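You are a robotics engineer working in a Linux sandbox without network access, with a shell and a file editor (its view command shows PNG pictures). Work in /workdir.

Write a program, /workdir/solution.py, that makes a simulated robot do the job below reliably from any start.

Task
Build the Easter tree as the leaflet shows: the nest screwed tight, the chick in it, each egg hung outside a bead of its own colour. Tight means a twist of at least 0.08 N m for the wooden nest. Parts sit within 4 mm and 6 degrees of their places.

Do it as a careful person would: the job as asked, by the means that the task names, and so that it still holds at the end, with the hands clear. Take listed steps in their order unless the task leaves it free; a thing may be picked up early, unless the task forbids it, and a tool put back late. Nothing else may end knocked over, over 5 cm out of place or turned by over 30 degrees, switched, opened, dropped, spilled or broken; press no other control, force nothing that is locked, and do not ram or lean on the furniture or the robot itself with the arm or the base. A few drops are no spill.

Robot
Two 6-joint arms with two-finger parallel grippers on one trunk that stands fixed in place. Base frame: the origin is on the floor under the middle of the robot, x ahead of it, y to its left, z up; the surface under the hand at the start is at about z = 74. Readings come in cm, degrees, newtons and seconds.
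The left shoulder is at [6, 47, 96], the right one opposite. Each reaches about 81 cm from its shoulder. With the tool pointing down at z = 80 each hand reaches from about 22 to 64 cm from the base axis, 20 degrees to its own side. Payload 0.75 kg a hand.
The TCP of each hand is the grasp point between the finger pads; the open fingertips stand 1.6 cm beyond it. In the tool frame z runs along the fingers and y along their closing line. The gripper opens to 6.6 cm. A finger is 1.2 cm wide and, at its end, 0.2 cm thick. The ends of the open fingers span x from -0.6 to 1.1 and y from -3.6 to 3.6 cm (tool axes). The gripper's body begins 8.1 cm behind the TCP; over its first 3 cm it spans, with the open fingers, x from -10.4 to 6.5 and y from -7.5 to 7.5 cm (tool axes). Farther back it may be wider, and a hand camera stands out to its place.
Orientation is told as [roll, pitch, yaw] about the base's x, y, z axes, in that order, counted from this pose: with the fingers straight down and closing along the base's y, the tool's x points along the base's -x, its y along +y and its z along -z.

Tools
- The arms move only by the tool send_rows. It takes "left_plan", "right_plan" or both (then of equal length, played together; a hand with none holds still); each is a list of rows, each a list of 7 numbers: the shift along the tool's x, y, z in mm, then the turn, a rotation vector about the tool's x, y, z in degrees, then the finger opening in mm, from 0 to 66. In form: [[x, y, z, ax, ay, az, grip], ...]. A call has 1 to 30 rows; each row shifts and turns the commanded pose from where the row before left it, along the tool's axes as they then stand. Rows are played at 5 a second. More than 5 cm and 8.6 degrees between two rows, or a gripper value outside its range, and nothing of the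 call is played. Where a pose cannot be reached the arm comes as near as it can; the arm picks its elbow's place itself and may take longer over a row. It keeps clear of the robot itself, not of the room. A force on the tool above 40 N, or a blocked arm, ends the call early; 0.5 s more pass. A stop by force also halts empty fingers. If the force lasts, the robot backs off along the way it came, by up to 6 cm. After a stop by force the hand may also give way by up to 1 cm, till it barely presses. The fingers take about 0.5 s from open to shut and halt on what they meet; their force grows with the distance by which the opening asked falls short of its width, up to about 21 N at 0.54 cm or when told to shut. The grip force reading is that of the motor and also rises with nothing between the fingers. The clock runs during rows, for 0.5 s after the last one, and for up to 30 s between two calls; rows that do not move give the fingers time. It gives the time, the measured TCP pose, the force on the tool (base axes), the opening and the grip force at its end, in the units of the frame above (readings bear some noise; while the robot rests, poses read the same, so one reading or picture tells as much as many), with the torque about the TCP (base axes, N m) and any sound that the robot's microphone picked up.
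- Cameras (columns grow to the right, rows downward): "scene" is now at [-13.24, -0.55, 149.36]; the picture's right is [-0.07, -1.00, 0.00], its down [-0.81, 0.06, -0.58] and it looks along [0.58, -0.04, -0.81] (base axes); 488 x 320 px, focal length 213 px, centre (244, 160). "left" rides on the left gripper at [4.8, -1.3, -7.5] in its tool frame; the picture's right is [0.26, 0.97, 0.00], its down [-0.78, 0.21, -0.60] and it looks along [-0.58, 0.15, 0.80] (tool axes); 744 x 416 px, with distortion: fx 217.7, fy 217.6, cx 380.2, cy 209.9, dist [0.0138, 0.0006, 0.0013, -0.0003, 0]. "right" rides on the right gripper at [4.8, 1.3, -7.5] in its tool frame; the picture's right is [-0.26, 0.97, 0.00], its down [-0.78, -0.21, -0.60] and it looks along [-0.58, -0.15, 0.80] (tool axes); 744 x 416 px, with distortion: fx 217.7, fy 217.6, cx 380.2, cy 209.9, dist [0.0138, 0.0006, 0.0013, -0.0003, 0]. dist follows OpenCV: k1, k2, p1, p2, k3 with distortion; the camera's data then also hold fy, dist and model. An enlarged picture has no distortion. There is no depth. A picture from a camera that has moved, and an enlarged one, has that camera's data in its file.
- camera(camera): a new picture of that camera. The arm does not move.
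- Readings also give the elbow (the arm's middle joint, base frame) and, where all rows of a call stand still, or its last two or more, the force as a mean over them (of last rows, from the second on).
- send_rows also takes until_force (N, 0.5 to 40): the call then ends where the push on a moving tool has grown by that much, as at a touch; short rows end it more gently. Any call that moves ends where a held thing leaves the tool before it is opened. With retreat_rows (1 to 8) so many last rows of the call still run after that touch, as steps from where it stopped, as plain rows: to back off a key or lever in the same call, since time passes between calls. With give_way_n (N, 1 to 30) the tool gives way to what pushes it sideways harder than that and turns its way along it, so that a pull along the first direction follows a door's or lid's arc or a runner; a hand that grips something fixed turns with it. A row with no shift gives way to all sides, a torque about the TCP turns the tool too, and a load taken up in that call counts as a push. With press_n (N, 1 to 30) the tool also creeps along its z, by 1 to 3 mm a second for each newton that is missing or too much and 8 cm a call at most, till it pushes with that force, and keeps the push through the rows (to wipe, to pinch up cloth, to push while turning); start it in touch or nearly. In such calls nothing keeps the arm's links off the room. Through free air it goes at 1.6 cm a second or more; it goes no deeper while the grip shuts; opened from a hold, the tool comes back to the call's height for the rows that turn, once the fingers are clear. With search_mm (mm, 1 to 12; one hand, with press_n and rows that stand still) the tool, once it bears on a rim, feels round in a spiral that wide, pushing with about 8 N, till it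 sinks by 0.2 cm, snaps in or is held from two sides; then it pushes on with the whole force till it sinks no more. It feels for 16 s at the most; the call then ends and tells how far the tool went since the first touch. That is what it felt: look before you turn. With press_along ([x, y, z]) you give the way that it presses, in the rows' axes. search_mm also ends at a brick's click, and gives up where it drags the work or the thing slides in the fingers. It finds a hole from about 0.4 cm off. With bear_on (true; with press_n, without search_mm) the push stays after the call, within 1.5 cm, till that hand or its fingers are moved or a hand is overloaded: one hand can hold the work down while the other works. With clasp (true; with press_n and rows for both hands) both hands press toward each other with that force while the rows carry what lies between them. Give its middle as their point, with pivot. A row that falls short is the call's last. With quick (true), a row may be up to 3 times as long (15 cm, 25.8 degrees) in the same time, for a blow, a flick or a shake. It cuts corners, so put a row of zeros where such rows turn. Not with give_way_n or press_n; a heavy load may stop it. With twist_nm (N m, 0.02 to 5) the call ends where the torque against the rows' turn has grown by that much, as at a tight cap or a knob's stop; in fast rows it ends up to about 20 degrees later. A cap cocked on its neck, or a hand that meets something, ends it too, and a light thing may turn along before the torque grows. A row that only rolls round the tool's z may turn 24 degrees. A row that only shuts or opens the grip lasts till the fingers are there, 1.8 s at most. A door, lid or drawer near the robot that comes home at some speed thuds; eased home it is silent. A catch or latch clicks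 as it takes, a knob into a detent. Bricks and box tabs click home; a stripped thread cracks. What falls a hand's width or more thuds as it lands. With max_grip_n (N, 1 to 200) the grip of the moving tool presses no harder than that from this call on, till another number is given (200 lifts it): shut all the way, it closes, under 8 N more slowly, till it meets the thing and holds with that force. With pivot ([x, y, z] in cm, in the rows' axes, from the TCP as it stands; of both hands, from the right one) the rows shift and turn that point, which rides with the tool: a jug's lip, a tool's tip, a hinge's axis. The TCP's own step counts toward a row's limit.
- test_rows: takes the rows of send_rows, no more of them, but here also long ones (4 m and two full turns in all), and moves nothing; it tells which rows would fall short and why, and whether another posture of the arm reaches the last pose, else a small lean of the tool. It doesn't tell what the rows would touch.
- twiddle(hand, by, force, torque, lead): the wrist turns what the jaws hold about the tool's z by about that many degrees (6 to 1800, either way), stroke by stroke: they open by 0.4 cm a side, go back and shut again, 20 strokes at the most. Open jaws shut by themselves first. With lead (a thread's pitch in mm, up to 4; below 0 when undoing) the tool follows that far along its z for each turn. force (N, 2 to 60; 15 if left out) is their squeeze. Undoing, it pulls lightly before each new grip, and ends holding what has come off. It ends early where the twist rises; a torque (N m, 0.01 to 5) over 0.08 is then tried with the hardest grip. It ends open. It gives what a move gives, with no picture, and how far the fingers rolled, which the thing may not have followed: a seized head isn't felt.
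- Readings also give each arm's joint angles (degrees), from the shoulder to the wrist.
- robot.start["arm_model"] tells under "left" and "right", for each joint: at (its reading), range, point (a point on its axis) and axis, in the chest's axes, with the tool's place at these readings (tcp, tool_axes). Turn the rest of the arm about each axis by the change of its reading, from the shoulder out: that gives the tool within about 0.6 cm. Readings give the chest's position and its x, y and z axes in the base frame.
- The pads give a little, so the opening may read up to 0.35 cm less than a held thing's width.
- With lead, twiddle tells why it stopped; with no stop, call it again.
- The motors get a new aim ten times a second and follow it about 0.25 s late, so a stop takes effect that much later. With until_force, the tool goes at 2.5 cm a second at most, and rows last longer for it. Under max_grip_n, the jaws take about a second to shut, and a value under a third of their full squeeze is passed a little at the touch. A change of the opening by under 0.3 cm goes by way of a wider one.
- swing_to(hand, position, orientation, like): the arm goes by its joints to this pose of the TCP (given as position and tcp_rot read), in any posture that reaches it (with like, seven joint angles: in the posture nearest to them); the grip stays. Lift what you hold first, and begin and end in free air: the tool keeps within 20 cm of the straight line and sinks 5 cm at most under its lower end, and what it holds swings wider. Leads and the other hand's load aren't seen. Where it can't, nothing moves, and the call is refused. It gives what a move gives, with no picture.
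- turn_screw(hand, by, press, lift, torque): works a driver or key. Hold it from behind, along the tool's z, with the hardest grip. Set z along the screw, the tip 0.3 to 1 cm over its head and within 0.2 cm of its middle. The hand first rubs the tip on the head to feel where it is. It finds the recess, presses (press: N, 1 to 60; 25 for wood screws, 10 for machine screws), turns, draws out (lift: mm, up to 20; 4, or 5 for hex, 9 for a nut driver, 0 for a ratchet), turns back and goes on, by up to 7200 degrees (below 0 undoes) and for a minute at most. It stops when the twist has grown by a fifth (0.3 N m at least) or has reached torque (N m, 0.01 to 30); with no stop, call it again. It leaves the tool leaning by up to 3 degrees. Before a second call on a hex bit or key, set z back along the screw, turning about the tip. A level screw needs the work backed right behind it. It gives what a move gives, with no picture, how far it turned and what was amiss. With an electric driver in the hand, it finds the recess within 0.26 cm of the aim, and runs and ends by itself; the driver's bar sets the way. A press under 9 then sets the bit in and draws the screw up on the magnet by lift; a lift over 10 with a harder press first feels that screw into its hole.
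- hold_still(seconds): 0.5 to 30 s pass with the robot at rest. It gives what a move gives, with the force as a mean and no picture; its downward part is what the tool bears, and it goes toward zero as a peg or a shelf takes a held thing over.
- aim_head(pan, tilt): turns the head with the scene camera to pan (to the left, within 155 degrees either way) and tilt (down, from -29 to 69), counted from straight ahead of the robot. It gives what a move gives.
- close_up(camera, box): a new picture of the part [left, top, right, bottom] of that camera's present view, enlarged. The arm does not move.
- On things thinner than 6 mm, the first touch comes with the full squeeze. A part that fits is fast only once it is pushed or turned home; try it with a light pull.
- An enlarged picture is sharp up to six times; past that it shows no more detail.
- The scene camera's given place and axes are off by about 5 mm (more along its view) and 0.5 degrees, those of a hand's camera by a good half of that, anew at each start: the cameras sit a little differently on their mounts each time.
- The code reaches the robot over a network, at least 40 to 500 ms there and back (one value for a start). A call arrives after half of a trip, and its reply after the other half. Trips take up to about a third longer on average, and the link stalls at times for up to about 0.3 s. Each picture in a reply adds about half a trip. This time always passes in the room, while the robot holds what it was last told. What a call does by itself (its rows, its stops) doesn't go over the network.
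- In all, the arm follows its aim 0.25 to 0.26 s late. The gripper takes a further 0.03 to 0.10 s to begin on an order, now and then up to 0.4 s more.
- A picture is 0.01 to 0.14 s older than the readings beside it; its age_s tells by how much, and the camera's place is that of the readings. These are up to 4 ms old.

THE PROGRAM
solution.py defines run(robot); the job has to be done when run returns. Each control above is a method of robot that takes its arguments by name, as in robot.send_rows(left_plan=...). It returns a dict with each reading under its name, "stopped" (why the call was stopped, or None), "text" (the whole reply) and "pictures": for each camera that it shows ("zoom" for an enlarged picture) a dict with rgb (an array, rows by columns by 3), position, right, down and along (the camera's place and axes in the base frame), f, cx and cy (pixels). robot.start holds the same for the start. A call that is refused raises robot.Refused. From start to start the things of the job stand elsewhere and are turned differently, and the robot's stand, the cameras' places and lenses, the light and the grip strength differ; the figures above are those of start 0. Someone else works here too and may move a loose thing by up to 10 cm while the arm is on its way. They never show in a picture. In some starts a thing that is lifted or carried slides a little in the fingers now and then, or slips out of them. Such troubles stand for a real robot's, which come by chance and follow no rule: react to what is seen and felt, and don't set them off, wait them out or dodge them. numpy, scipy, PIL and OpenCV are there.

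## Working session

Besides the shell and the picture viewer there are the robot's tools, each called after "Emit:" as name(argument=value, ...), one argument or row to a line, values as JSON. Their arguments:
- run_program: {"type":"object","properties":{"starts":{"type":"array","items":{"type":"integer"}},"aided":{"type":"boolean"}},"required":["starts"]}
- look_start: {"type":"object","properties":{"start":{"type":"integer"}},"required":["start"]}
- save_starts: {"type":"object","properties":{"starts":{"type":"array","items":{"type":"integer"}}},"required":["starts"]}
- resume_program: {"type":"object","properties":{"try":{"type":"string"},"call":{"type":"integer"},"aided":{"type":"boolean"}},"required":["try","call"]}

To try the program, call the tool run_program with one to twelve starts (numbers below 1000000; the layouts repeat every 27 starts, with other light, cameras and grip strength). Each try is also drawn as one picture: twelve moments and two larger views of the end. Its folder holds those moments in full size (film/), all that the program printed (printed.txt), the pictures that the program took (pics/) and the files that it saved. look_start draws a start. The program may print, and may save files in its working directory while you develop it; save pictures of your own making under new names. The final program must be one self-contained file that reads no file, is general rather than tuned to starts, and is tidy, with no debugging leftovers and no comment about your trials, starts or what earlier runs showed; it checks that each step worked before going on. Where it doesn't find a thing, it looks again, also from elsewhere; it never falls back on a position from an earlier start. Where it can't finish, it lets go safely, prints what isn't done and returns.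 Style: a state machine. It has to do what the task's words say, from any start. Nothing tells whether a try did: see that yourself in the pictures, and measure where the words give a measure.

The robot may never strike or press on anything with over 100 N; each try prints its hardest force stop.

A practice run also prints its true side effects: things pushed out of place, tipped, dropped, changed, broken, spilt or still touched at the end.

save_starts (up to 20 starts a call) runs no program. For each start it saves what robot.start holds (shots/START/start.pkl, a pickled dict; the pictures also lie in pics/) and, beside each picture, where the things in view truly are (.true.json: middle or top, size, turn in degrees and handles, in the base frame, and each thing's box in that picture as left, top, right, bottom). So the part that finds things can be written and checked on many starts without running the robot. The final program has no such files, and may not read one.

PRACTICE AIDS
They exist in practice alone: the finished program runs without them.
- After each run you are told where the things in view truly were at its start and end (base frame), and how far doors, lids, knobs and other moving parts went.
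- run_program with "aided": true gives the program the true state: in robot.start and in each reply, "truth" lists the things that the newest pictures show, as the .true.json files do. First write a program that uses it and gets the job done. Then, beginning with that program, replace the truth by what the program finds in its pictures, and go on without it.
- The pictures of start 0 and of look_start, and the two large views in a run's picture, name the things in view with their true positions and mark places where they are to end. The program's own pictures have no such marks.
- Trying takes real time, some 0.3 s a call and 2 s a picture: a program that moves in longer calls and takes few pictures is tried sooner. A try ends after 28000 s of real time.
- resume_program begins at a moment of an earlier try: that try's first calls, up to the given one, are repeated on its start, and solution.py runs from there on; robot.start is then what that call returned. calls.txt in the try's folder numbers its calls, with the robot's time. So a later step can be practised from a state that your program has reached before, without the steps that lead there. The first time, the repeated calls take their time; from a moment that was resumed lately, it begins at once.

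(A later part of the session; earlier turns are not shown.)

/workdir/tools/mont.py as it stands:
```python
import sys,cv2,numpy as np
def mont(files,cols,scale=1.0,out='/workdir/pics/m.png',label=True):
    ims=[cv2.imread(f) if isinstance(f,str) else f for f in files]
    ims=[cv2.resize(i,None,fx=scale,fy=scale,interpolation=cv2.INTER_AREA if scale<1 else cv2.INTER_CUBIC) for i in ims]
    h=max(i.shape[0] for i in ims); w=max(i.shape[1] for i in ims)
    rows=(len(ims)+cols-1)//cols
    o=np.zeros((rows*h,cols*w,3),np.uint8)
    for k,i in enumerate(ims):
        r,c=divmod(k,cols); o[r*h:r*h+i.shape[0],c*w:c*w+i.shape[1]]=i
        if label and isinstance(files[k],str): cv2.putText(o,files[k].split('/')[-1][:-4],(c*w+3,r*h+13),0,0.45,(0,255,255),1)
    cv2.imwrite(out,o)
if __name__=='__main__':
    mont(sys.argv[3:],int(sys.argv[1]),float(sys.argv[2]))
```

```bash
cd /workdir && ls -la . src dev tools runs && cat src/00_head.py src/10_shapes.py src/15_parts.py
```

```text
.:
total 44
drwxr-xr-x  9 agent agent 4096 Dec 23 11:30 .
drwxr-xr-x 22 root  root  4096 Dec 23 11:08 ..
drwxr-xr-x  3 agent agent 4096 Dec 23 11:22 dev
drwxr-xr-x  2 agent agent 4096 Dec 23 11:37 pics
drwxr-xr-x 14 agent agent 4096 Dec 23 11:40 runs
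drwxr-xr-x 31 agent agent 4096 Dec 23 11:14 shots
-rw-r--r--  1 agent agent  754 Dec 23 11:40 solution.py
drwxr-xr-x  2 agent agent 4096 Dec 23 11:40 src
drwxr-xr-x  3 agent agent 4096 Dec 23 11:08 start0
drwxr-xr-x  3 agent agent 4096 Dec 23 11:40 tools

dev:
total 20
drwxr-xr-x 3 agent agent 4096 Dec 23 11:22 .
drwxr-xr-x 9 agent agent 4096 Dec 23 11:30 ..
drwxr-xr-x 2 agent agent 4096 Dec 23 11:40 __pycache__
-rw-r--r-- 1 agent agent 3949 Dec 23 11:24 kin0.py
-rw-r--r-- 1 agent agent  868 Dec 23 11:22 lib.py

runs:
total 56
drwxr-xr-x 14 agent agent 4096 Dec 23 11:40 .
drwxr-xr-x  9 agent agent 4096 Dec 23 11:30 ..
drwxr-xr-x  3 agent agent 4096 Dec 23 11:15 003_start1
drwxr-xr-x  4 agent agent 4096 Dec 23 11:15 004_start2
drwxr-xr-x  4 agent agent 4096 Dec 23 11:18 005_start2
drwxr-xr-x  4 agent agent 4096 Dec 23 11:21 006_start14
drwxr-xr-x  4 agent agent 4096 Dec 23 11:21 006_start6
drwxr-xr-x  4 agent agent 4096 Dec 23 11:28 007_start0
drwxr-xr-x  4 agent agent 4096 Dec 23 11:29 008_start2
drwxr-xr-x  4 agent agent 4096 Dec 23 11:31 009_start4
drwxr-xr-x  4 agent agent 4096 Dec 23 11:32 010_start11
drwxr-xr-x  4 agent agent 4096 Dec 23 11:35 011_start22
drwxr-xr-x  4 agent agent 4096 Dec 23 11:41 012_start2
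drwxr-xr-x  4 agent agent 4096 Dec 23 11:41 012_start6

src:
total 48
drwxr-xr-x 2 agent agent  4096 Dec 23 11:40 .
drwxr-xr-x 9 agent agent  4096 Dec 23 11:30 ..
-rw-r--r-- 1 agent agent  2538 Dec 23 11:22 00_head.py
-rw-r--r-- 1 agent agent  6675 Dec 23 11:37 10_shapes.py
-rw-r--r-- 1 agent agent  2511 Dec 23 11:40 15_parts.py
-rw-r--r-- 1 agent agent  8847 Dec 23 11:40 20_vision.py
-rw-r--r-- 1 agent agent 10206 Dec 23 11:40 30_arm.py

tools:
total 16
drwxr-xr-x 3 agent agent 4096 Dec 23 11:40 .
drwxr-xr-x 9 agent agent 4096 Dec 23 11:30 ..
drwxr-xr-x 2 agent agent 4096 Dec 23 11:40 __pycache__
-rw-r--r-- 1 agent agent  763 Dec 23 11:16 mont.py
"""Builds the Easter tree of the leaflet. Lengths are in cm, angles in degrees."""
import itertools

import cv2
import numpy as np
from scipy.optimize import least_squares
from scipy.spatial import cKDTree
from scipy.spatial.transform import Rotation

# ---------------------------------------------------------------- geometry

UP = np.array([0.0, 0.0, 1.0])


def unit(v):
    v = np.asarray(v, float)
    return v / np.maximum(np.linalg.norm(v, axis=-1, keepdims=True), 1e-12)


def norm(v):
    return np.linalg.norm(v, axis=-1)


def wrap(angle, period=360.0):
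    return (angle + period / 2) % period - period / 2


def heading(v):
    return np.degrees(np.arctan2(v[1], v[0]))


def level(angle):
    """Horizontal unit vector(s) of a heading."""
    a = np.radians(angle)
    return np.stack([np.cos(a), np.sin(a), 0 * a], -1)


def shift(x, y, z):
    T = np.eye(4)
    T[:3, 3] = x, y, z
    return T


def turn(x, y, z):
    """Pose of a rotation vector."""
    T = np.eye(4)
    T[:3, :3] = cv2.Rodrigues(np.radians([float(x), float(y), float(z)]))[0]
    return T


def motion(x):
    """Pose of three shifts and a rotation vector."""
    T = turn(*x[3:6])
    T[:3, 3] = x[:3]
    return T


def inv(T):
    out = np.eye(4)
    out[:3, :3] = T[:3, :3].T
    out[:3, 3] = -out[:3, :3] @ T[:3, 3]
    return out


def apply(T, points):
    return np.asarray(points, float) @ T[:3, :3].T + T[:3, 3]


def rotvec(T):
    return Rotation.from_matrix(T[:3, :3]).as_rotvec(degrees=True)


def nudged(T, x):
    """T shifted along and turned about the outer axes, round its own origin."""
    out = turn(*x[3:6]) @ T
    out[:3, 3] = T[:3, 3] + x[:3]
    return out


def offset(A, B):
    """The nudge that takes pose A to pose B."""
    return np.r_[B[:3, 3] - A[:3, 3], rotvec(B[:3, :3] @ A[:3, :3].T)]


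def raised(T, height):
    return shift(0, 0, height) @ T


def angle_between(a, b):
    return np.degrees(np.arccos(np.clip(np.sum(unit(a) * unit(b), -1), -1, 1)))


def tilt_of(T):
    return angle_between(T[:3, 2], UP)


def frame(origin, z, y):
    """Pose with the given z axis, and its y axis as near to y as can be."""
    T = shift(*origin)
    T[:3, 2] = unit(z)
    T[:3, 0] = unit(np.cross(y, z))
    T[:3, 1] = np.cross(T[:3, 2], T[:3, 0])
    return T


def spaced(a, b, step):
    """Points at the middles of equal pieces of the line from a to b."""
    a, b = np.asarray(a, float), np.asarray(b, float)
    n = max(1, int(round(norm(b - a) / step)))
    return a + np.outer((np.arange(n) + 0.5) / n, b - a)


# ---------------------------------------------------------------- shapes
# A solid gives its signed distance, its sharp edges and the outline of its round
# sides from an eye. Edges are rows of a point and a tangent.

NO_EDGES = np.zeros((0, 6))


def line_edge(a, b, step):
    points = spaced(a, b, step)
    return np.c_[points, np.tile(unit(np.subtract(b, a)), (len(points), 1))]


def circle_edge(radius, z, step):
    angles = np.linspace(0, 360, max(8, int(2 * np.pi * radius / step)), endpoint=False)
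    return np.c_[radius * level(angles) + z * UP, level(angles + 90)]


class Box:
    def __init__(self, low, high):
        self.low, self.high = np.array(low, float), np.array(high, float)

    def distance(self, p):
        d = np.maximum(self.low - p, p - self.high)
        return norm(np.maximum(d, 0)) + np.minimum(d.max(-1), 0)

    def creases(self, step):
        corners = list(itertools.product(*zip(self.low, self.high)))
        return np.vstack([line_edge(a, b, step) for a, b in itertools.combinations(corners, 2)
                          if np.count_nonzero(np.subtract(a, b)) == 1])

    def outline(self, eye, step):
        return NO_EDGES


def square(width, bottom, top):
    return Box((-width / 2, -width / 2, bottom), (width / 2, width / 2, top))


class Wedge:
    """A box that narrows along z; each section is (z, low x, high x, low y, high y)."""

    def __init__(self, sections):
        self.sections = np.array(sections, float)
        self.corners = np.array([[(x0, y0, z), (x0, y1, z), (x1, y1, z), (x1, y0, z)]
                                 for z, x0, x1, y0, y1 in sections])

    def distance(self, p):
        heights = self.sections[:, 0]
        x0, x1, y0, y1 = (np.interp(p[..., 2], heights, column) for column in self.sections.T[1:])
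        x, y, z = np.moveaxis(p, -1, 0)
        return np.max([x0 - x, x - x1, y0 - y, y - y1, heights[0] - z, z - heights[-1]], 0)

    def creases(self, step):
        root, tip = self.corners[-2:]
        lines = list(zip(root, tip)) + list(zip(tip, np.roll(tip, 1, 0)))
        return np.vstack([line_edge(a, b, step) for a, b in lines])

    def outline(self, eye, step):
        return NO_EDGES


class Lathe:
    """Turned about an upright axis; the profile is (radius, z) from the bottom up."""

    def __init__(self, profile, rims=(0, -1), at=(0, 0)):
        self.profile, self.rims, self.at = np.array(profile, float), rims, np.array([*at, 0.0])

    def distance(self, p):
        radii, heights = self.profile.T
        side = norm(p[..., :2] - self.at[:2]) - np.interp(p[..., 2], heights, radii)
        end = np.maximum(heights[0] - p[..., 2], p[..., 2] - heights[-1])
        return np.where((side > 0) & (end > 0), np.hypot(side, end), np.maximum(side, end))

    def creases(self, step):
        rims = [circle_edge(*self.profile[i], step) for i in self.rims]
        return np.vstack([NO_EDGES] + rims) + np.r_[self.at, 0, 0, 0]

    def outline(self, eye, step):
        eye = eye - self.at
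        edges = [NO_EDGES]
        for (r0, z0), (r1, z1) in zip(self.profile, self.profile[1:]):
            cosine = (r0 + (r1 - r0) / (z1 - z0) * (eye[2] - z0)) / max(norm(eye[:2]), 1e-6)
            if abs(cosine) < 1:
                spread = np.degrees(np.arccos(cosine))
                for way in level(heading(eye) + np.array([-spread, spread])):
                    edges.append(line_edge(r0 * way + z0 * UP, r1 * way + z1 * UP, step))
        return np.vstack(edges) + np.r_[self.at, 0, 0, 0]


def cylinder(radius, bottom, top, **options):
    return Lathe([(radius, bottom), (radius, top)], **options)


class Ball:
    """An ellipsoid; with a taper it narrows toward the top like an egg."""

    def __init__(self, centre, radii, taper=0.0):
        self.centre, self.radii, self.taper = np.array(centre, float), np.ones(3) * radii, taper

    def distance(self, p):
        q = (p - self.centre) / self.radii
        q[..., :2] /= 1 - self.taper * np.clip(q[..., 2:], -1, 1)
        return (norm(q) - 1) * self.radii.min()

    def creases(self, step):
        return NO_EDGES

    def outline(self, eye, step):
        e = (eye - self.centre) / self.radii
        d = max(norm(e), 1.01)
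        n = max(8, int(2 * np.pi * self.radii.mean() / step))
        circle = np.sqrt(1 - d ** -2) * level(np.arange(n) * 360 / n) + UP / d
        q = apply(frame((0, 0, 0), e, (0.3, 0.9, 0.01)), circle)
        q[:, :2] *= 1 - self.taper * q[:, 2:]
        points = q * self.radii + self.centre
        return np.c_[points, unit(np.roll(points, 1, 0) - np.roll(points, -1, 0))]


class Rod:
    def __init__(self, a, b, radius):
        self.a, self.b, self.radius = np.array(a, float), np.array(b, float), radius

    def distance(self, p):
        way = self.b - self.a
        share = np.clip((p - self.a) @ way / (way @ way), 0, 1)
        return norm(p - self.a - share[..., None] * way) - self.radius

    def creases(self, step):
        return NO_EDGES

    def spine(self, step):
        return line_edge(self.a, self.b, step)

    def outline(self, eye, step):
        spine = self.spine(step)
        side = self.radius * unit(np.cross(spine[:, 3:], spine[:, :3] - eye))
        side = np.c_[side, 0 * side]
        return np.vstack([spine + side, spine - side])


class Hoop(Rod):
    """A wire ring in the y-z plane."""

    def __init__(self, height, span, radius):
        super().__init__(height * UP, height * UP, radius)
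        self.span = span

    def distance(self, p):
        q = p - self.a
        return np.hypot(norm(q[..., 1:]) - self.span, q[..., 0]) - self.radius

    def spine(self, step):
        return circle_edge(self.span, 0, step)[:, [2, 0, 1, 5, 3, 4]] + np.r_[self.a, 0, 0, 0]


class Shape:
    """Solids joined, less some hollows."""

    SIGHT = np.array([0.12, 0.25, 0.45, 0.7, 1.0, 1.4, 1.9, 2.6, 3.4, 4.4, 5.6, 7.0])

    def __init__(self, solids, hollows=(), step=0.25):
        self.solids, self.hollows, self.step = solids, hollows, step
        creases = np.vstack([s.creases(step) for s in (*solids, *hollows)])
        self.creases = creases[np.abs(self.distance(creases[:, :3])) < 0.03]

    def distance(self, p):
        d = np.min([s.distance(p) for s in self.solids], 0)
        for hollow in self.hollows:
            d = np.maximum(d, -hollow.distance(p))
        return d

    def edges(self, eye):
        """The edges that show from the eye."""
        edges = np.vstack([self.creases] + [s.outline(eye, self.step) for s in self.solids])
        points = edges[:, None, :3]
        sight = points + self.SIGHT[:, None] * unit(eye - points)
        return edges[self.distance(sight).min(1) > -0.015]


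# ---------------------------------------------------------------- the kit and the hand

TABLE, MAT_TOP = 74.0, 74.6
MAT_HALF = np.array([16.5, 39.0])
PEG, TRUNK_RADIUS, HUB = 1.4, 1.6, 1.2
RING_HEIGHT, ROD_HEIGHT = 5.07, 0.6
RACK_HOLES = [(x, -18 - 5.4 * k) for x in (3.5, 11.5) for k in range(4)]

MAT = Shape([Box((*-MAT_HALF, -0.001), (*MAT_HALF, 0))], step=1.0)
RACKS = Shape([Box((x - 1.9, -36.2, 0), (x + 1.9, -16, 1.3)) for x in (3.5, 11.5)],
              [cylinder(1.3, 0, 1.3, rims=(1,), at=hole) for hole in RACK_HOLES], step=0.7)
LEAFLET = Shape([Box((0, -21, 0), (0.001, 21, 29.7))], step=1.0)
BASE = Shape([Lathe([(7, 0), (7, 1.55), (6.5, 2.03)], rims=(0, 1, 2)), square(PEG, 2.03, 3.57)])


def trunk_shape(shoulder, top, *stud):
    return Shape([cylinder(TRUNK_RADIUS, 0.03, shoulder - 0.03), square(PEG, shoulder - 0.03, top - 0.04), *stud],
                 [square(1.5, 0.03, 1.8)], step=0.16)


def branch_shape(half):
    solids = [cylinder(TRUNK_RADIUS, 0.04, HUB - 0.04)]
    for way in (1, -1):
        knee, tip = (way * (half - 2.05), 0, ROD_HEIGHT), (way * (half - 0.35), 0, 1.85)
        solids += [Rod((way * 1.5, 0, ROD_HEIGHT), knee, 0.3), Rod(knee, tip, 0.3), Ball(tip, 0.3),
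                   Ball((way * (half - 3.22), 0, ROD_HEIGHT), 0.55)]
    return Shape(solids, [square(1.46, 0.04, HUB - 0.04)])


NEST = Shape([Lathe([(1.25, 0), (1.72, 0.65), (2.03, 1.25), (2.1, 1.8), (2.03, 2.38)])],
             [cylinder(1.6, 1.3, 2.38, rims=(1,))], step=0.2)
CHICK = Shape([Ball((0, 0, 1.1), (1.4, 1.4, 1.5)), Ball((0.17, 0, 3.28), 1.03),
               Ball((-0.11, 1.35, 1.55), (0.78, 0.25, 0.53)), Ball((-0.11, -1.35, 1.55), (0.78, 0.25, 0.53)),
               Ball((1.25, 0, 3.2), (0.4, 0.2, 0.2))], [square(6, -1, 0)], step=0.16)
EGG = Shape([Ball((0, 0, 2.03), (1.5, 1.5, 2.05), taper=0.09), Hoop(RING_HEIGHT, 1.04, 0.09)], step=0.16)

FINGER = [(-8.1, -2.3, 2.3, 0.5, 2.9), (-5.2, -3.0, 2.8, 0.6, 2.7),
          (-1.5, -1.28, 1.42, 0.31, 1.6), (1.61, -0.19, 0.835, 0.0, 0.06)]
HAND = Shape([Box((-3.4, -7.5, -10.8), (2.5, 7.5, -8.1)), Box((-11.2, -2.4, -14), (-6, 2.4, -9.3)),
              Box((-7, -1.5, -13.3), (-3, 1.5, -10.5)), cylinder(3.5, -21, -10.5),
              Rod((2, 0, -8.8), (4.6, 0, -8.2), 1.0)])


def fingers_shape(opening):
    half = opening / 2
    return Shape([Wedge([(z, x0, x1, half + y0, half + y1) for z, x0, x1, y0, y1 in FINGER]),
                  Wedge([(z, x0, x1, -half - y1, -half - y0) for z, x0, x1, y0, y1 in FINGER])], step=0.1)
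```

```bash
cd /workdir && cat src/20_vision.py && cat dev/lib.py
```

```text
# ---------------------------------------------------------------- pictures and edge fitting


class View:
    """A pinhole picture, the pose of its camera and the pixels that are not to be used."""

    def __init__(self, picture):
        self.rgb = np.asarray(picture["rgb"])
        self.f = picture["f"]
        self.centre = np.array([picture["cx"], picture["cy"]]) - 0.5
        self.size = np.array(self.rgb.shape[1::-1])
        self.pose = frame(picture["position"], picture["along"], picture["down"])
        self.hidden = np.zeros(self.rgb.shape[:2], bool)
        self.smooth = cv2.GaussianBlur(self.rgb.astype(np.float32), (0, 0), 0.8)
        self.tone = np.log(self.smooth + 40)
        self._responses = {}

    def pixels(self, points):
        """Pixels of points that are given in the camera's frame."""
        return self.f * points[..., :2] / np.maximum(points[..., 2:], 1e-3) + self.centre

    def project(self, points):
        return self.pixels(apply(inv(self.pose), points))

    def rays(self, pixels):
        flat = (np.asarray(pixels, float) - self.centre) / self.f
        return unit(flat @ self.pose[:3, :2].T + self.pose[:3, 2])

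    def on_plane(self, pixels, z):
        rays = self.rays(pixels)
        return self.pose[:3, 3] + rays * (z - self.pose[2, 3]) / rays[..., 2:]

    def lookup(self, image, pixels):
        at = np.clip(np.round(pixels), 0, self.size - 1).astype(int)
        return image[at[..., 1], at[..., 0]]

    def shows(self, pixels, border=3):
        inside = np.all((pixels >= border) & (pixels < self.size - 1 - border), -1)
        return inside & ~self.lookup(self.hidden, pixels)

    def trace(self, shape, T):
        """Points, pixels and picture normals of the edges of a shape at T in the camera's frame."""
        edges = shape.edges(inv(T)[:3, 3])
        pixels = self.pixels(apply(T, edges[:, :3]))
        along = unit(self.pixels(apply(T, edges[:, :3] + 0.01 * edges[:, 3:])) - pixels)
        keep = self.shows(pixels)
        return edges[keep, :3], pixels[keep], along[keep] @ [[0, 1], [-1, 0]]

    def find_edges(self, pixels, normals, reach):
        """For each pixel: how far along its normal the likeliest edge lies, and how clear it is."""
        steps = np.arange(-np.ceil(reach) - 2, np.ceil(reach) + 3)
        line = pixels[:, None] + steps[:, None] * normals[:, None]
        aside = 1.3 * (normals @ [[0, 1], [-1, 0]])[:, None]
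        left, middle, right = (cv2.remap(self.tone, (line + k * aside).astype(np.float32), None,
                                         cv2.INTER_LINEAR, borderMode=cv2.BORDER_REPLICATE)
                               for k in (-1, 0, 1))
        mean = (left + middle + right) / 3
        across = norm(mean[:, 2:] - mean[:, :-2]) / 2
        along = norm(right - left)[:, 2:-2] / 2.6
        before, peak, after = across[:, :-2], across[:, 1:-1], across[:, 2:]
        clear = peak ** 2 / (peak ** 2 + 0.035 ** 2)
        clear *= (peak >= before) & (peak > after) & (along < 0.5 * peak + 0.005)
        merit = clear * peak ** 0.25 * np.exp(-1.2 * (steps[2:-2] / reach) ** 2)
        best = np.arange(len(pixels)), merit.argmax(1)
        bend = np.minimum(before[best] - 2 * peak[best] + after[best], -1e-6)
        fine = np.clip((before[best] - after[best]) / (2 * bend), -0.5, 0.5)
        return steps[2:-2][best[1]] + fine, clear[best]

    def responses(self, cell):
        """For eight directions, how clear an edge there is in or beside each cell of pixels."""
        if cell not in self._responses:
            gx, gy = (cv2.Sobel(self.tone, cv2.CV_32F, k, 1 - k, scale=0.125) for k in (1, 0))
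            xx, xy, yy = (cv2.GaussianBlur((a * b).sum(2), (0, 0), 0.8)
                          for a, b in ((gx, gx), (gx, gy), (gy, gy)))
            strength = np.sqrt(np.hypot(xx - yy, 2 * xy))
            strength = np.maximum(strength - 0.8 * cv2.GaussianBlur(np.minimum(strength, 0.03), (0, 0), 4), 0)
            clear = strength ** 2 / (strength ** 2 + 0.025 ** 2) * ~self.hidden
            maps = []
            for k in range(8):
                agree = np.clip(2 * np.cos(np.arctan2(2 * xy, xx - yy) - k * np.pi / 4) - 0.85, 0, 1)
                wide = cv2.dilate((clear * agree).astype(np.float32), np.ones((cell | 1,) * 2))
                wide = cv2.GaussianBlur(wide[::cell, ::cell], (0, 0), 0.55)
                maps.append(wide - 0.5 * cv2.GaussianBlur(wide, (0, 0), 5))
            self._responses[cell] = np.array(maps)
        return self._responses[cell]

    def agreement(self, pixels, normals, cell):
        """How well edges (along the last axis but one) agree with the picture, about 0 to 1."""
        maps = self.responses(cell)
        bins = np.round(np.arctan2(normals[..., 1], normals[..., 0]) * 8 / np.pi).astype(int) % 8
        at = np.round(pixels / cell).astype(int)
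        near = np.clip(at, 0, np.array(maps.shape[:0:-1]) - 1)
        return (maps[bins, near[..., 1], near[..., 0]] * np.all(at == near, -1)).mean(-1)

    def slide(self, shape, T, shifts, cell):
        """The agreement of a shape at the pose T (base frame) for each of some shifts."""
        points, pixels, normals = self.trace(shape, inv(self.pose) @ T)
        if len(points) < 12:
            return np.zeros(len(shifts))
        some = slice(None, None, len(points) // 100 + 1)
        moved = self.project(apply(T, points[some]) + shifts[:, None])
        return self.agreement(moved, normals[some], cell)


class Fit:
    """Finds the numbers x that lay shapes onto the edges in pictures.

    scene(x) lists (view, shape, pose of the shape in the camera's frame); spread is how far
    each number is expected to lie from zero; reaches are the search widths in pixels.
    """

    NOISE = 2.5

    def __init__(self, scene, spread, reaches=(10, 6, 4, 2.5, 2), start=None):
        spread = np.asarray(spread, float)
        prior = np.diag(spread ** -2)
        self.x = np.zeros(len(spread)) if start is None else np.array(start, float)
        self.doubt, self.support, self.shares, self.count = spread, 0.0, [], 0
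        self.information = 0 * prior
        for reach in reaches:
            matches = [self._match(*item, reach) for item in scene(self.x)]
            clear = np.concatenate([m[3] for m in matches])
            self.shares = [0.0] * len(matches)
            if len(clear) < 6:
                self.support = 0.0
                return

            def misses(x):
                return np.concatenate([np.sum((view.pixels(apply(T, points)) - found) * normals, 1)
                                       for (view, _, T), (points, found, normals, _)
                                       in zip(scene(x), matches)])

            miss = misses(self.x)
            slopes = np.stack([(misses(self.x + 1e-3 * e) - miss) / 1e-3
                               for e in np.eye(len(spread))], 1)
            step = np.zeros(len(spread))
            for scale in (0.7, 0.5, 0.35, 0.35):
                weight = clear / (1 + ((miss + slopes @ step) / (scale * reach + 0.4)) ** 2) ** 2
                weighted = slopes.T * weight / max(self.NOISE, reach) ** 2
                self.information = weighted @ slopes
                step = -np.linalg.solve(self.information + prior, weighted @ miss + prior @ self.x)
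            self.x = self.x + step
            hits = clear * np.exp(-0.5 * ((miss + slopes @ step) / 1.2) ** 2)
            ends = np.cumsum([len(m[3]) for m in matches])
            self.shares = [part.sum() / max(len(part), 10) for part in np.split(hits, ends[:-1])]
            self.support, self.count = hits.mean(), len(hits)
        self.doubt = np.sqrt(np.diag(np.linalg.inv(self.information + prior)))

    @staticmethod
    def _match(view, shape, T, reach):
        points, pixels, normals = view.trace(shape, T)
        if not len(points):
            return points, pixels, normals, np.zeros(0)
        away, clear = view.find_edges(pixels, normals, reach)
        return points, pixels + away[:, None] * normals, normals, clear


def close_up(robot, camera, whole, points=None, border=1.0):
    """The part of a camera's whole view that holds some points and a border round them."""
    low, high = np.zeros(2), whole.size
    if points is not None:
        pixels = np.clip(whole.project(points), 0, whole.size)
        margin = border * whole.f / max(apply(inv(whole.pose), points)[:, 2].mean(), 4)
        share = np.clip(((np.ptp(pixels, axis=0) + 2 * margin) / whole.size).max(), 1 / 6, 1)
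        middle = (pixels.min(0) + pixels.max(0)) / 2
        low = np.clip(middle - share * whole.size / 2, 0, (1 - share) * whole.size)
        high = low + share * whole.size
    reply = robot.close_up(camera=camera, box=[int(round(x)) for x in (*low, *high)])
    view = View(reply["pictures"]["zoom"])
    view.pose = whole.pose
    return view


# exec all src parts in one namespace + dev helpers
import glob as _g, pickle, sys, time, json, os
for _f in sorted(_g.glob('/workdir/src/*.py')):
    exec(compile(open(_f).read(),_f,'exec'))
np.set_printoptions(precision=2,suppress=True,linewidth=170)
sys.path.insert(0,'/workdir/tools')
from mont import mont
def draw(view,items,scale=1,crop=None,col=(0,0,255)):
    im=cv2.resize(view.rgb[:,:,::-1].copy(),None,fx=scale,fy=scale,interpolation=cv2.INTER_CUBIC)
    allp=[]
    for sh,T in items:
        p,px,n=view.trace(sh,inv(view.pose)@T); allp.append(px)
        for u in px: cv2.circle(im,tuple(np.round(((u+.5)*scale-.5)*16).astype(int)),10,col,-1,cv2.LINE_AA,4)
    if crop:
        px=np.vstack(allp); c=((px.min(0)+px.max(0))/2*scale) if len(px) else view.size/2*scale
        im=cv2.getRectSubPix(im,(crop,crop),(int(c[0])+.5,int(c[1])+.5))
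    return im
```

```bash
cd /workdir && cat src/30_arm.py && cat solution.py && cat dev/kin0.py
```

```text
# ---------------------------------------------------------------- one arm


class Setback(Exception):
    """A step did not work; the job goes on from a new look."""


def spin(axis, angles):
    """Rotation matrices about the y or z axis."""
    c, s = np.cos(np.radians(angles)), np.sin(np.radians(angles))
    i, j, k = (2, 0, 1) if axis == "y" else (0, 1, 2)
    R = np.zeros(np.shape(angles) + (3, 3))
    R[..., i, i], R[..., j, j], R[..., i, j], R[..., j, i], R[..., k, k] = c, c, -s, s, 1
    return R


class Arm:
    """Kinematics, calibration and motion of an arm with soft joints."""

    UPPER, FORE, TOOL, CRANK = 30.585, 30.0, 20.0, 11.227
    LIMITS = np.array([[-80, 110], [-60, 66], [34, 160], [-125, 125], [16, 120], [-168, 168]])
    SAG = np.array([0, 0.6, 0.41, 0.73, 0.48, 0])
    STICK = np.array([0.08, 0.09, 0.1, 0.09, 0.19, 0.2])
    STICK_PER_LOAD = np.array([0, 0.36, 0.3, 0.17, 0.12, 0])
    PLAY = np.array([0.17, 0.17, 0.2, 0.3, 0.3, 0.3])

    def __init__(self, robot, side):
        self.robot, self.side = robot, side
        self.sign = 1 if side == "right" else -1
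        start = robot.start
        self.shoulder = np.round(np.add(start["chest position"], start["arm_model"][side]["point"][1]), 1)
        self.errors = np.zeros(14)
        self.error_spread = np.diag(np.array([0.6] * 3 + [0.3] * 3 + [2.0] * 6 + [0.3] * 2) ** 2)
        self.read(start)
        self.mount = inv(self.chain(self.q)[1]) @ View(start["pictures"][side]).pose
        self.opening = min(self.width, 6.6)
        self.aim = self.q - self.SAG * self.load(self.q)
        self.held = None

    def read(self, reply):
        T = shift(*reply[self.side + "_position"])
        angles = reply[self.side + "_tcp_rot"]
        T[:3, :3] = Rotation.from_euler("xyz", angles, degrees=True).as_matrix() * [-1, 1, -1]
        self.q = self.solve(T)
        self.width = reply[self.side + "_grip_width"]
        self.force = np.array(reply[self.side + "_contact_force"])

    # kinematics

    def chain(self, q):
        """Elbow and tool pose of the ideal arm."""
        q = np.moveaxis(np.asarray(q, float), -1, 0)
        waist = spin("z", self.sign * q[0])
        elbow = self.shoulder + self.UPPER * (waist @ spin("y", q[1] + self.CRANK))[..., 2]
        fore = waist @ spin("y", q[1] + q[2])
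        R = fore @ spin("z", self.sign * q[3]) @ spin("y", q[4]) @ spin("z", self.sign * q[5])
        T = np.zeros(R.shape[:-2] + (4, 4))
        T[..., :3, :3], T[..., 3, 3] = R, 1
        T[..., :3, 3] = elbow + self.FORE * fore[..., 2] + self.TOOL * R[..., 2]
        return elbow, T

    def solve(self, T):
        """Joint angles of the ideal arm; stretched straight where the pose is too far."""
        x, y, z = np.moveaxis(T[..., :3, 3] - self.TOOL * T[..., :3, 2] - self.shoulder, -1, 0)
        a, b = self.UPPER, self.FORE
        bend = np.arccos(np.clip((x * x + y * y + z * z - a * a - b * b) / (2 * a * b), -1, 1))
        upper = np.arctan2(np.hypot(x, y), z) - np.arctan2(b * np.sin(bend), a + b * np.cos(bend))
        waist, upper, bend = np.degrees([np.arctan2(y, x), upper, bend])
        W = np.swapaxes(spin("z", waist) @ spin("y", upper + bend), -1, -2) @ T[..., :3, :3]
        roll, pitch, twist = np.degrees([np.arctan2(W[..., 1, 2], W[..., 0, 2]),
                                         np.arccos(np.clip(W[..., 2, 2], -1, 1)),
                                         np.arctan2(W[..., 2, 1], -W[..., 2, 0])])
        return np.stack([self.sign * waist, upper - self.CRANK, bend + self.CRANK,
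                         self.sign * roll, pitch, self.sign * twist], -1)

    def corrections(self, errors):
        stand = shift(*self.shoulder) @ motion(errors[:6]) @ shift(*-self.shoulder)
        return stand, errors[6:12], turn(*errors[12:], 0)

    def tool_at(self, q, errors=None):
        stand, zero, flange = self.corrections(self.errors if errors is None else errors)
        return stand @ self.chain(q + zero)[1] @ flange

    def joints_for(self, T):
        stand, zero, flange = self.corrections(self.errors)
        return self.solve(inv(stand) @ T @ inv(flange)) - zero

    def room(self, q):
        """How far the joints are from the limits that keep the arm handy."""
        return np.minimum(q - self.LIMITS[:, 0], self.LIMITS[:, 1] - q).min(-1)

    @property
    def tool(self):
        return self.tool_at(self.q)

    def calibrate(self, nudge, information):
        """Learns from a picture that shows the tool to be off its reckoned pose by a nudge."""
        slopes = np.stack([offset(self.tool, self.tool_at(self.q, self.errors + 0.01 * e)) / 0.01
                           for e in np.eye(len(self.errors))], 1)
        noise = np.linalg.inv(information + 1e-4 * np.eye(6)) + np.diag(self.PLAY ** 2)
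        spread = self.error_spread
        gain = spread @ slopes.T @ np.linalg.inv(slopes @ spread @ slopes.T + noise)
        self.errors = self.errors + gain @ nudge
        self.error_spread = spread - gain @ slopes @ spread

    # motion

    def load(self, q):
        """The weight that each joint bears, in its own measure."""
        heights = self.chain(np.vstack([q, q + 0.01 * np.eye(6)]))[1][:, 2, 2]
        hand = (heights[0] - heights[1:]) / np.radians(0.01)
        upper, fore = np.sin(np.radians([q[1] + self.CRANK, q[1] + q[2]]))
        return np.array([0, 1.4 * upper + fore + 0.2 * hand[1], fore + 0.2 * hand[2], hand[3], hand[4], 0])

    def stick(self, load):
        return self.STICK + self.STICK_PER_LOAD * np.abs(load)

    def send(self, rows, touching=False, **options):
        """Plays rows and keeps track of the commanded pose, which no reading tells."""
        for first in range(0, len(rows), 30):
            plan = [[float(x) for x in (*row, 10 * self.opening)] for row in rows[first:first + 30]]
            reply = self.robot.send_rows(**{self.side + "_plan": plan}, **options)
            self.read(reply)
            if reply["stopped"]:
                self.aim = self.q - self.SAG * self.load(self.q)
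                if not touching:
                    raise Setback(f"the {self.side} arm was stopped: {reply['stopped']}")
                return reply
        if not touching:
            load = self.load(self.q)
            rest, band = self.q - self.SAG * load, self.stick(load)
            self.aim = np.clip(self.aim, rest - band, rest + band)
        return reply

    def follow(self, path, pace, wait=0, **options):
        """Goes through joint angles at so many cm a row, aiming off for sag and friction."""
        corners = np.vstack([self.q, path])
        dense = np.vstack([corners[:1]] + [np.linspace(a, b, int(np.abs(b - a).max()) + 2)[1:]
                                           for a, b in zip(corners, corners[1:])])
        poses = self.chain(dense)[1]
        turns = Rotation.from_matrix(poses[1:, :3, :3] @ np.swapaxes(poses[:-1, :3, :3], 1, 2)).magnitude()
        effort = np.max([norm(np.diff(poses[:, :3, 3], axis=0)) / pace,
                         np.degrees(turns) / min(7.0, 5 * pace), np.abs(np.diff(dense, axis=0)).max(1) / 10], 0)
        progress = np.r_[0, np.cumsum(effort + 1e-9)]
        count = int(progress[-1] + 1.9)
        strides = np.r_[0.5, np.ones(count - 2), 0.4] if count > 1 else np.ones(1)
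        stations = np.cumsum(strides) / strides.sum() * progress[-1]
        last = self.q
        lag = self.aim + self.SAG * self.load(last) - last
        rows = []
        for q in np.stack([np.interp(stations, progress, column) for column in dense.T], 1):
            load = self.load(q)
            band = self.stick(load)
            lag = np.clip(np.clip(lag, -band, band) + 10 * band * (q - last), -band, band)
            aim = q - self.SAG * load + lag
            for part in self.in_rows(self.aim, aim):
                rows.append(np.r_[10 * part[:3, 3], rotvec(part)])
            last, self.aim = q, aim
        return self.send(rows + [np.zeros(6)] * wait, **options)

    def in_rows(self, a, b):
        step = inv(self.chain(a)[1]) @ self.chain(b)[1]
        if norm(step[:3, 3]) < 4.9 and norm(rotvec(step)) < 8.5:
            return [step]
        return self.in_rows(a, (a + b) / 2) + self.in_rows((a + b) / 2, b)

    def line(self, *poses):
        """Joint angles along straight lines through tool poses."""
        stations = []
        for a, b in zip(poses, poses[1:]):
            way = offset(a, b)
            count = int(max(norm(way[:3]), norm(way[3:]) / 4)) + 1
            stations += [nudged(a, way * (k + 1) / count) for k in range(count)]
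        return self.joints_for(np.array(stations))

    def glide(self, *poses, pace=1.5, **options):
        path = self.line(self.tool, *poses)
        if self.room(path).min() < min(-6, self.room(self.q) - 1):
            raise Setback(f"the {self.side} arm does not reach")
        return self.follow(path, pace, **options)

    def settle(self, T, point=(0, 0, 1), within=0.08):
        """Glides to a pose and corrects till a point of the tool frame is in place."""
        for _ in range(4):
            self.glide(T, wait=1)
            if norm(apply(self.tool, point) - apply(T, point)) < within and norm(offset(self.tool, T)[3:]) < 0.7:
                break

    def grip(self, opening, force=200, **options):
        self.opening = float(np.clip(opening, 0, 6.6))
        return self.send([np.zeros(6)], touching=True, max_grip_n=force, **options)

    # pictures

    def picture(self, points=None, border=1.0):
        """A picture of the hand's camera, enlarged on some points, with the fingers masked."""
        whole = View(self.robot.start["pictures"][self.side])
        whole.pose = self.tool @ self.mount
        view = close_up(self.robot, self.side, whole, points, border)
        mask = np.zeros(view.hidden.shape, np.uint8)
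        for finger in fingers_shape(self.width).solids:
            for pair in zip(finger.corners, finger.corners[1:]):
                pixels = view.pixels(apply(inv(self.mount), np.vstack(pair)))
                cv2.fillConvexPoly(mask, cv2.convexHull(np.clip(pixels, -2e4, 2e4).astype(np.int32)), 1)
        view.hidden = cv2.dilate(mask, np.ones((int(view.f / 70) + 5,) * 2)) > 0
        return view


import sys; sys.path.insert(0,'/workdir/dev')
from lib import *
import kin0
def run(robot):
    rng=np.random.default_rng(0)
    A=Arm(robot,'right'); n=0
    while n<10:
        p=[rng.uniform(35,50),rng.uniform(-30,-5),rng.uniform(93,100)]
        T=kin0.tool(p,kin0.bearing('right',p)+rng.uniform(-50,50),rng.uniform(0,40),0)
        q=A.joints_for(T)
        if A.room(q)<3: continue
        n+=1; E=[]
        def e(): o=offset(T,A.tool); E.append('%s %.1f'%(np.round(o[:3]*10,1),norm(o[3:])))
        A.follow([q],4); e()
        for k in range(3): A.glide(T,wait=1); e()
        A.send([np.zeros(6)]*8); e()
        T=raised(T,-2); A.glide(T,pace=.5,wait=1); e()
        T=raised(T,-1); A.glide(T,pace=.5,wait=1); e()
        print(' | '.join(E))
import numpy as np, cv2, pickle, os, time
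from scipy.spatial.transform import Rotation as Rot
def rot(axis,deg):
    v=np.zeros(3); v['xyz'.index(axis)]=np.radians(deg); return cv2.Rodrigues(v)[0]
def pose(R,p):
    T=np.eye(4); T[:3,:3]=R; T[:3,3]=p; return T
DOWN=np.diag([-1.,1,-1])
L1,L2,L3,BEND=30.585,30.0,20.0,11.227
def fk(side,q):
    s=1 if side=='right' else -1
    p=np.array([6.,-47*s,96]); R0=rot('z',s*q[0])
    p=p+R0@rot('y',q[1]+BEND)[:,2]*L1
    R=R0@rot('y',q[1]+q[2]); p=p+R[:,2]*L2
    R=R@rot('z',s*q[3])@rot('y',q[4])@rot('z',s*q[5])
    return pose(R,p+R[:,2]*L3)
LIM=np.array([[-175,175],[-104,70],[2,178],[-175,175],[-105,126],[-175,175.]])
def ik(side,T,flip=False):
    s=1 if side=='right' else -1
    w=T[:3,3]-L3*T[:3,2]-[6,-47*s,96]
    a=np.degrees(np.arctan2(w[1],w[0])); r=np.hypot(w[0],w[1]); d=np.linalg.norm(w)
    if d>L1+L2-.01: return None
    up=np.degrees(np.arctan2(r,w[2])-np.arccos((L1*L1+d*d-L2*L2)/(2*L1*d)))
    el=180-np.degrees(np.arccos((L1*L1+L2*L2-d*d)/(2*L1*L2)))
    M=(rot('z',a)@rot('y',up+el)).T@T[:3,:3]
    k=-1 if flip else 1
    q=np.array([s*a,up-BEND,el+BEND,s*np.degrees(np.arctan2(k*M[1,2],k*M[0,2])),k*np.degrees(np.arccos(np.clip(M[2,2],-1,1))),s*np.degrees(np.arctan2(k*M[2,1],-k*M[2,0]))])
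    return q if np.all(q>LIM[:,0]) and np.all(q<LIM[:,1]) else None
def readpose(r,side):
    return pose(Rot.from_euler('xyz',r[side+'_tcp_rot'],degrees=True).as_matrix()@DOWN,r[side+'_position'])
def readq(r,side): return np.delete(r[side+'_joint angles'],2)
def tool(p,head,tilt,roll=0):
    return pose(rot('z',head)@rot('y',-tilt)@DOWN@rot('z',roll),p)
def bearing(side,p):
    return np.degrees(np.arctan2(p[1]-(47 if side=='left' else -47),p[0]-6))
class R0:
    def __init__(s,robot):
        s.robot=robot; s.r=robot.start; s.log=[]
        s.cmd={k:pose(DOWN,robot.start[k+'_position']) for k in ('left','right')}; s.grip={'left':66,'right':66}
    def rows(s,side,T,step=4.,ang=8.):
        A=s.cmd[side]; rv=Rot.from_matrix(A[:3,:3].T@T[:3,:3]).as_rotvec()
        n=int(max(1,np.ceil(np.linalg.norm(T[:3,3]-A[:3,3])/step),np.ceil(np.degrees(np.linalg.norm(rv))/ang)))
        out=[]
        for i in range(n):
            R=A[:3,:3]@cv2.Rodrigues(rv*i/n)[0]
            out.append([*(R.T@(T[:3,3]-A[:3,3])*10/n),*np.degrees(rv/n),s.grip[side]])
        s.cmd[side]=T.copy()
        return [[float(x) for x in r] for r in out]
    def go(s,side,T,step=4.,ang=8.,**k):
        rows=s.rows(side,T,step,ang)
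        for i in range(0,len(rows),30):
            s.r=s.robot.send_rows(**{side+'_plan':rows[i:i+30]},**k)
            if s.r['stopped']: print('STOP',s.r['stopped']); break
        s.note(side); return s.r
    def note(s,side,**k):
        s.log.append(dict(side=side,cmd=s.cmd[side].copy(),r={a:b for a,b in s.r.items() if a!='pictures'},**k))
    def swing(s,side,T):
        q=ik(side,T)
        s.r=s.robot.swing_to(hand=side,position=[float(x) for x in T[:3,3]],orientation=[float(x) for x in Rot.from_matrix(T[:3,:3]@DOWN).as_euler('xyz',degrees=True)],like=[float(x) for x in np.insert(q,2,0)])
        s.cmd[side]=T.copy(); s.note(side,swing=True)
    def pic(s,cam,box=None):
        r=s.robot.close_up(camera=cam,box=[int(b) for b in box]) if box else s.robot.camera(camera=cam)
        p=r['pictures']['zoom' if box else cam]
        s.note(cam if cam!='scene' else 'right',pic=p,cam=cam,box=box,truth=r.get('truth')); return r
    def save(s): pickle.dump(s.log,open('log.pkl','wb'))
    def goj(s,side,T,**k):
        q0=ik(side,s.cmd[side]); q1=ik(side,T)
        n=int(max(1,np.ceil(np.abs(q1-q0).sum()/8),np.ceil(np.abs(q1-q0)[:3].sum()/3.5)))
        rows=[]
        for i in range(1,n+1): rows+=s.rows(side,fk(side,q0+(q1-q0)*i/n),4.9,8.5)
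        for i in range(0,len(rows),30):
            s.r=s.robot.send_rows(**{side+'_plan':rows[i:i+30]},**k)
            if s.r['stopped']: print('STOP',s.r['stopped']); break
        s.note(side); return s.r
```

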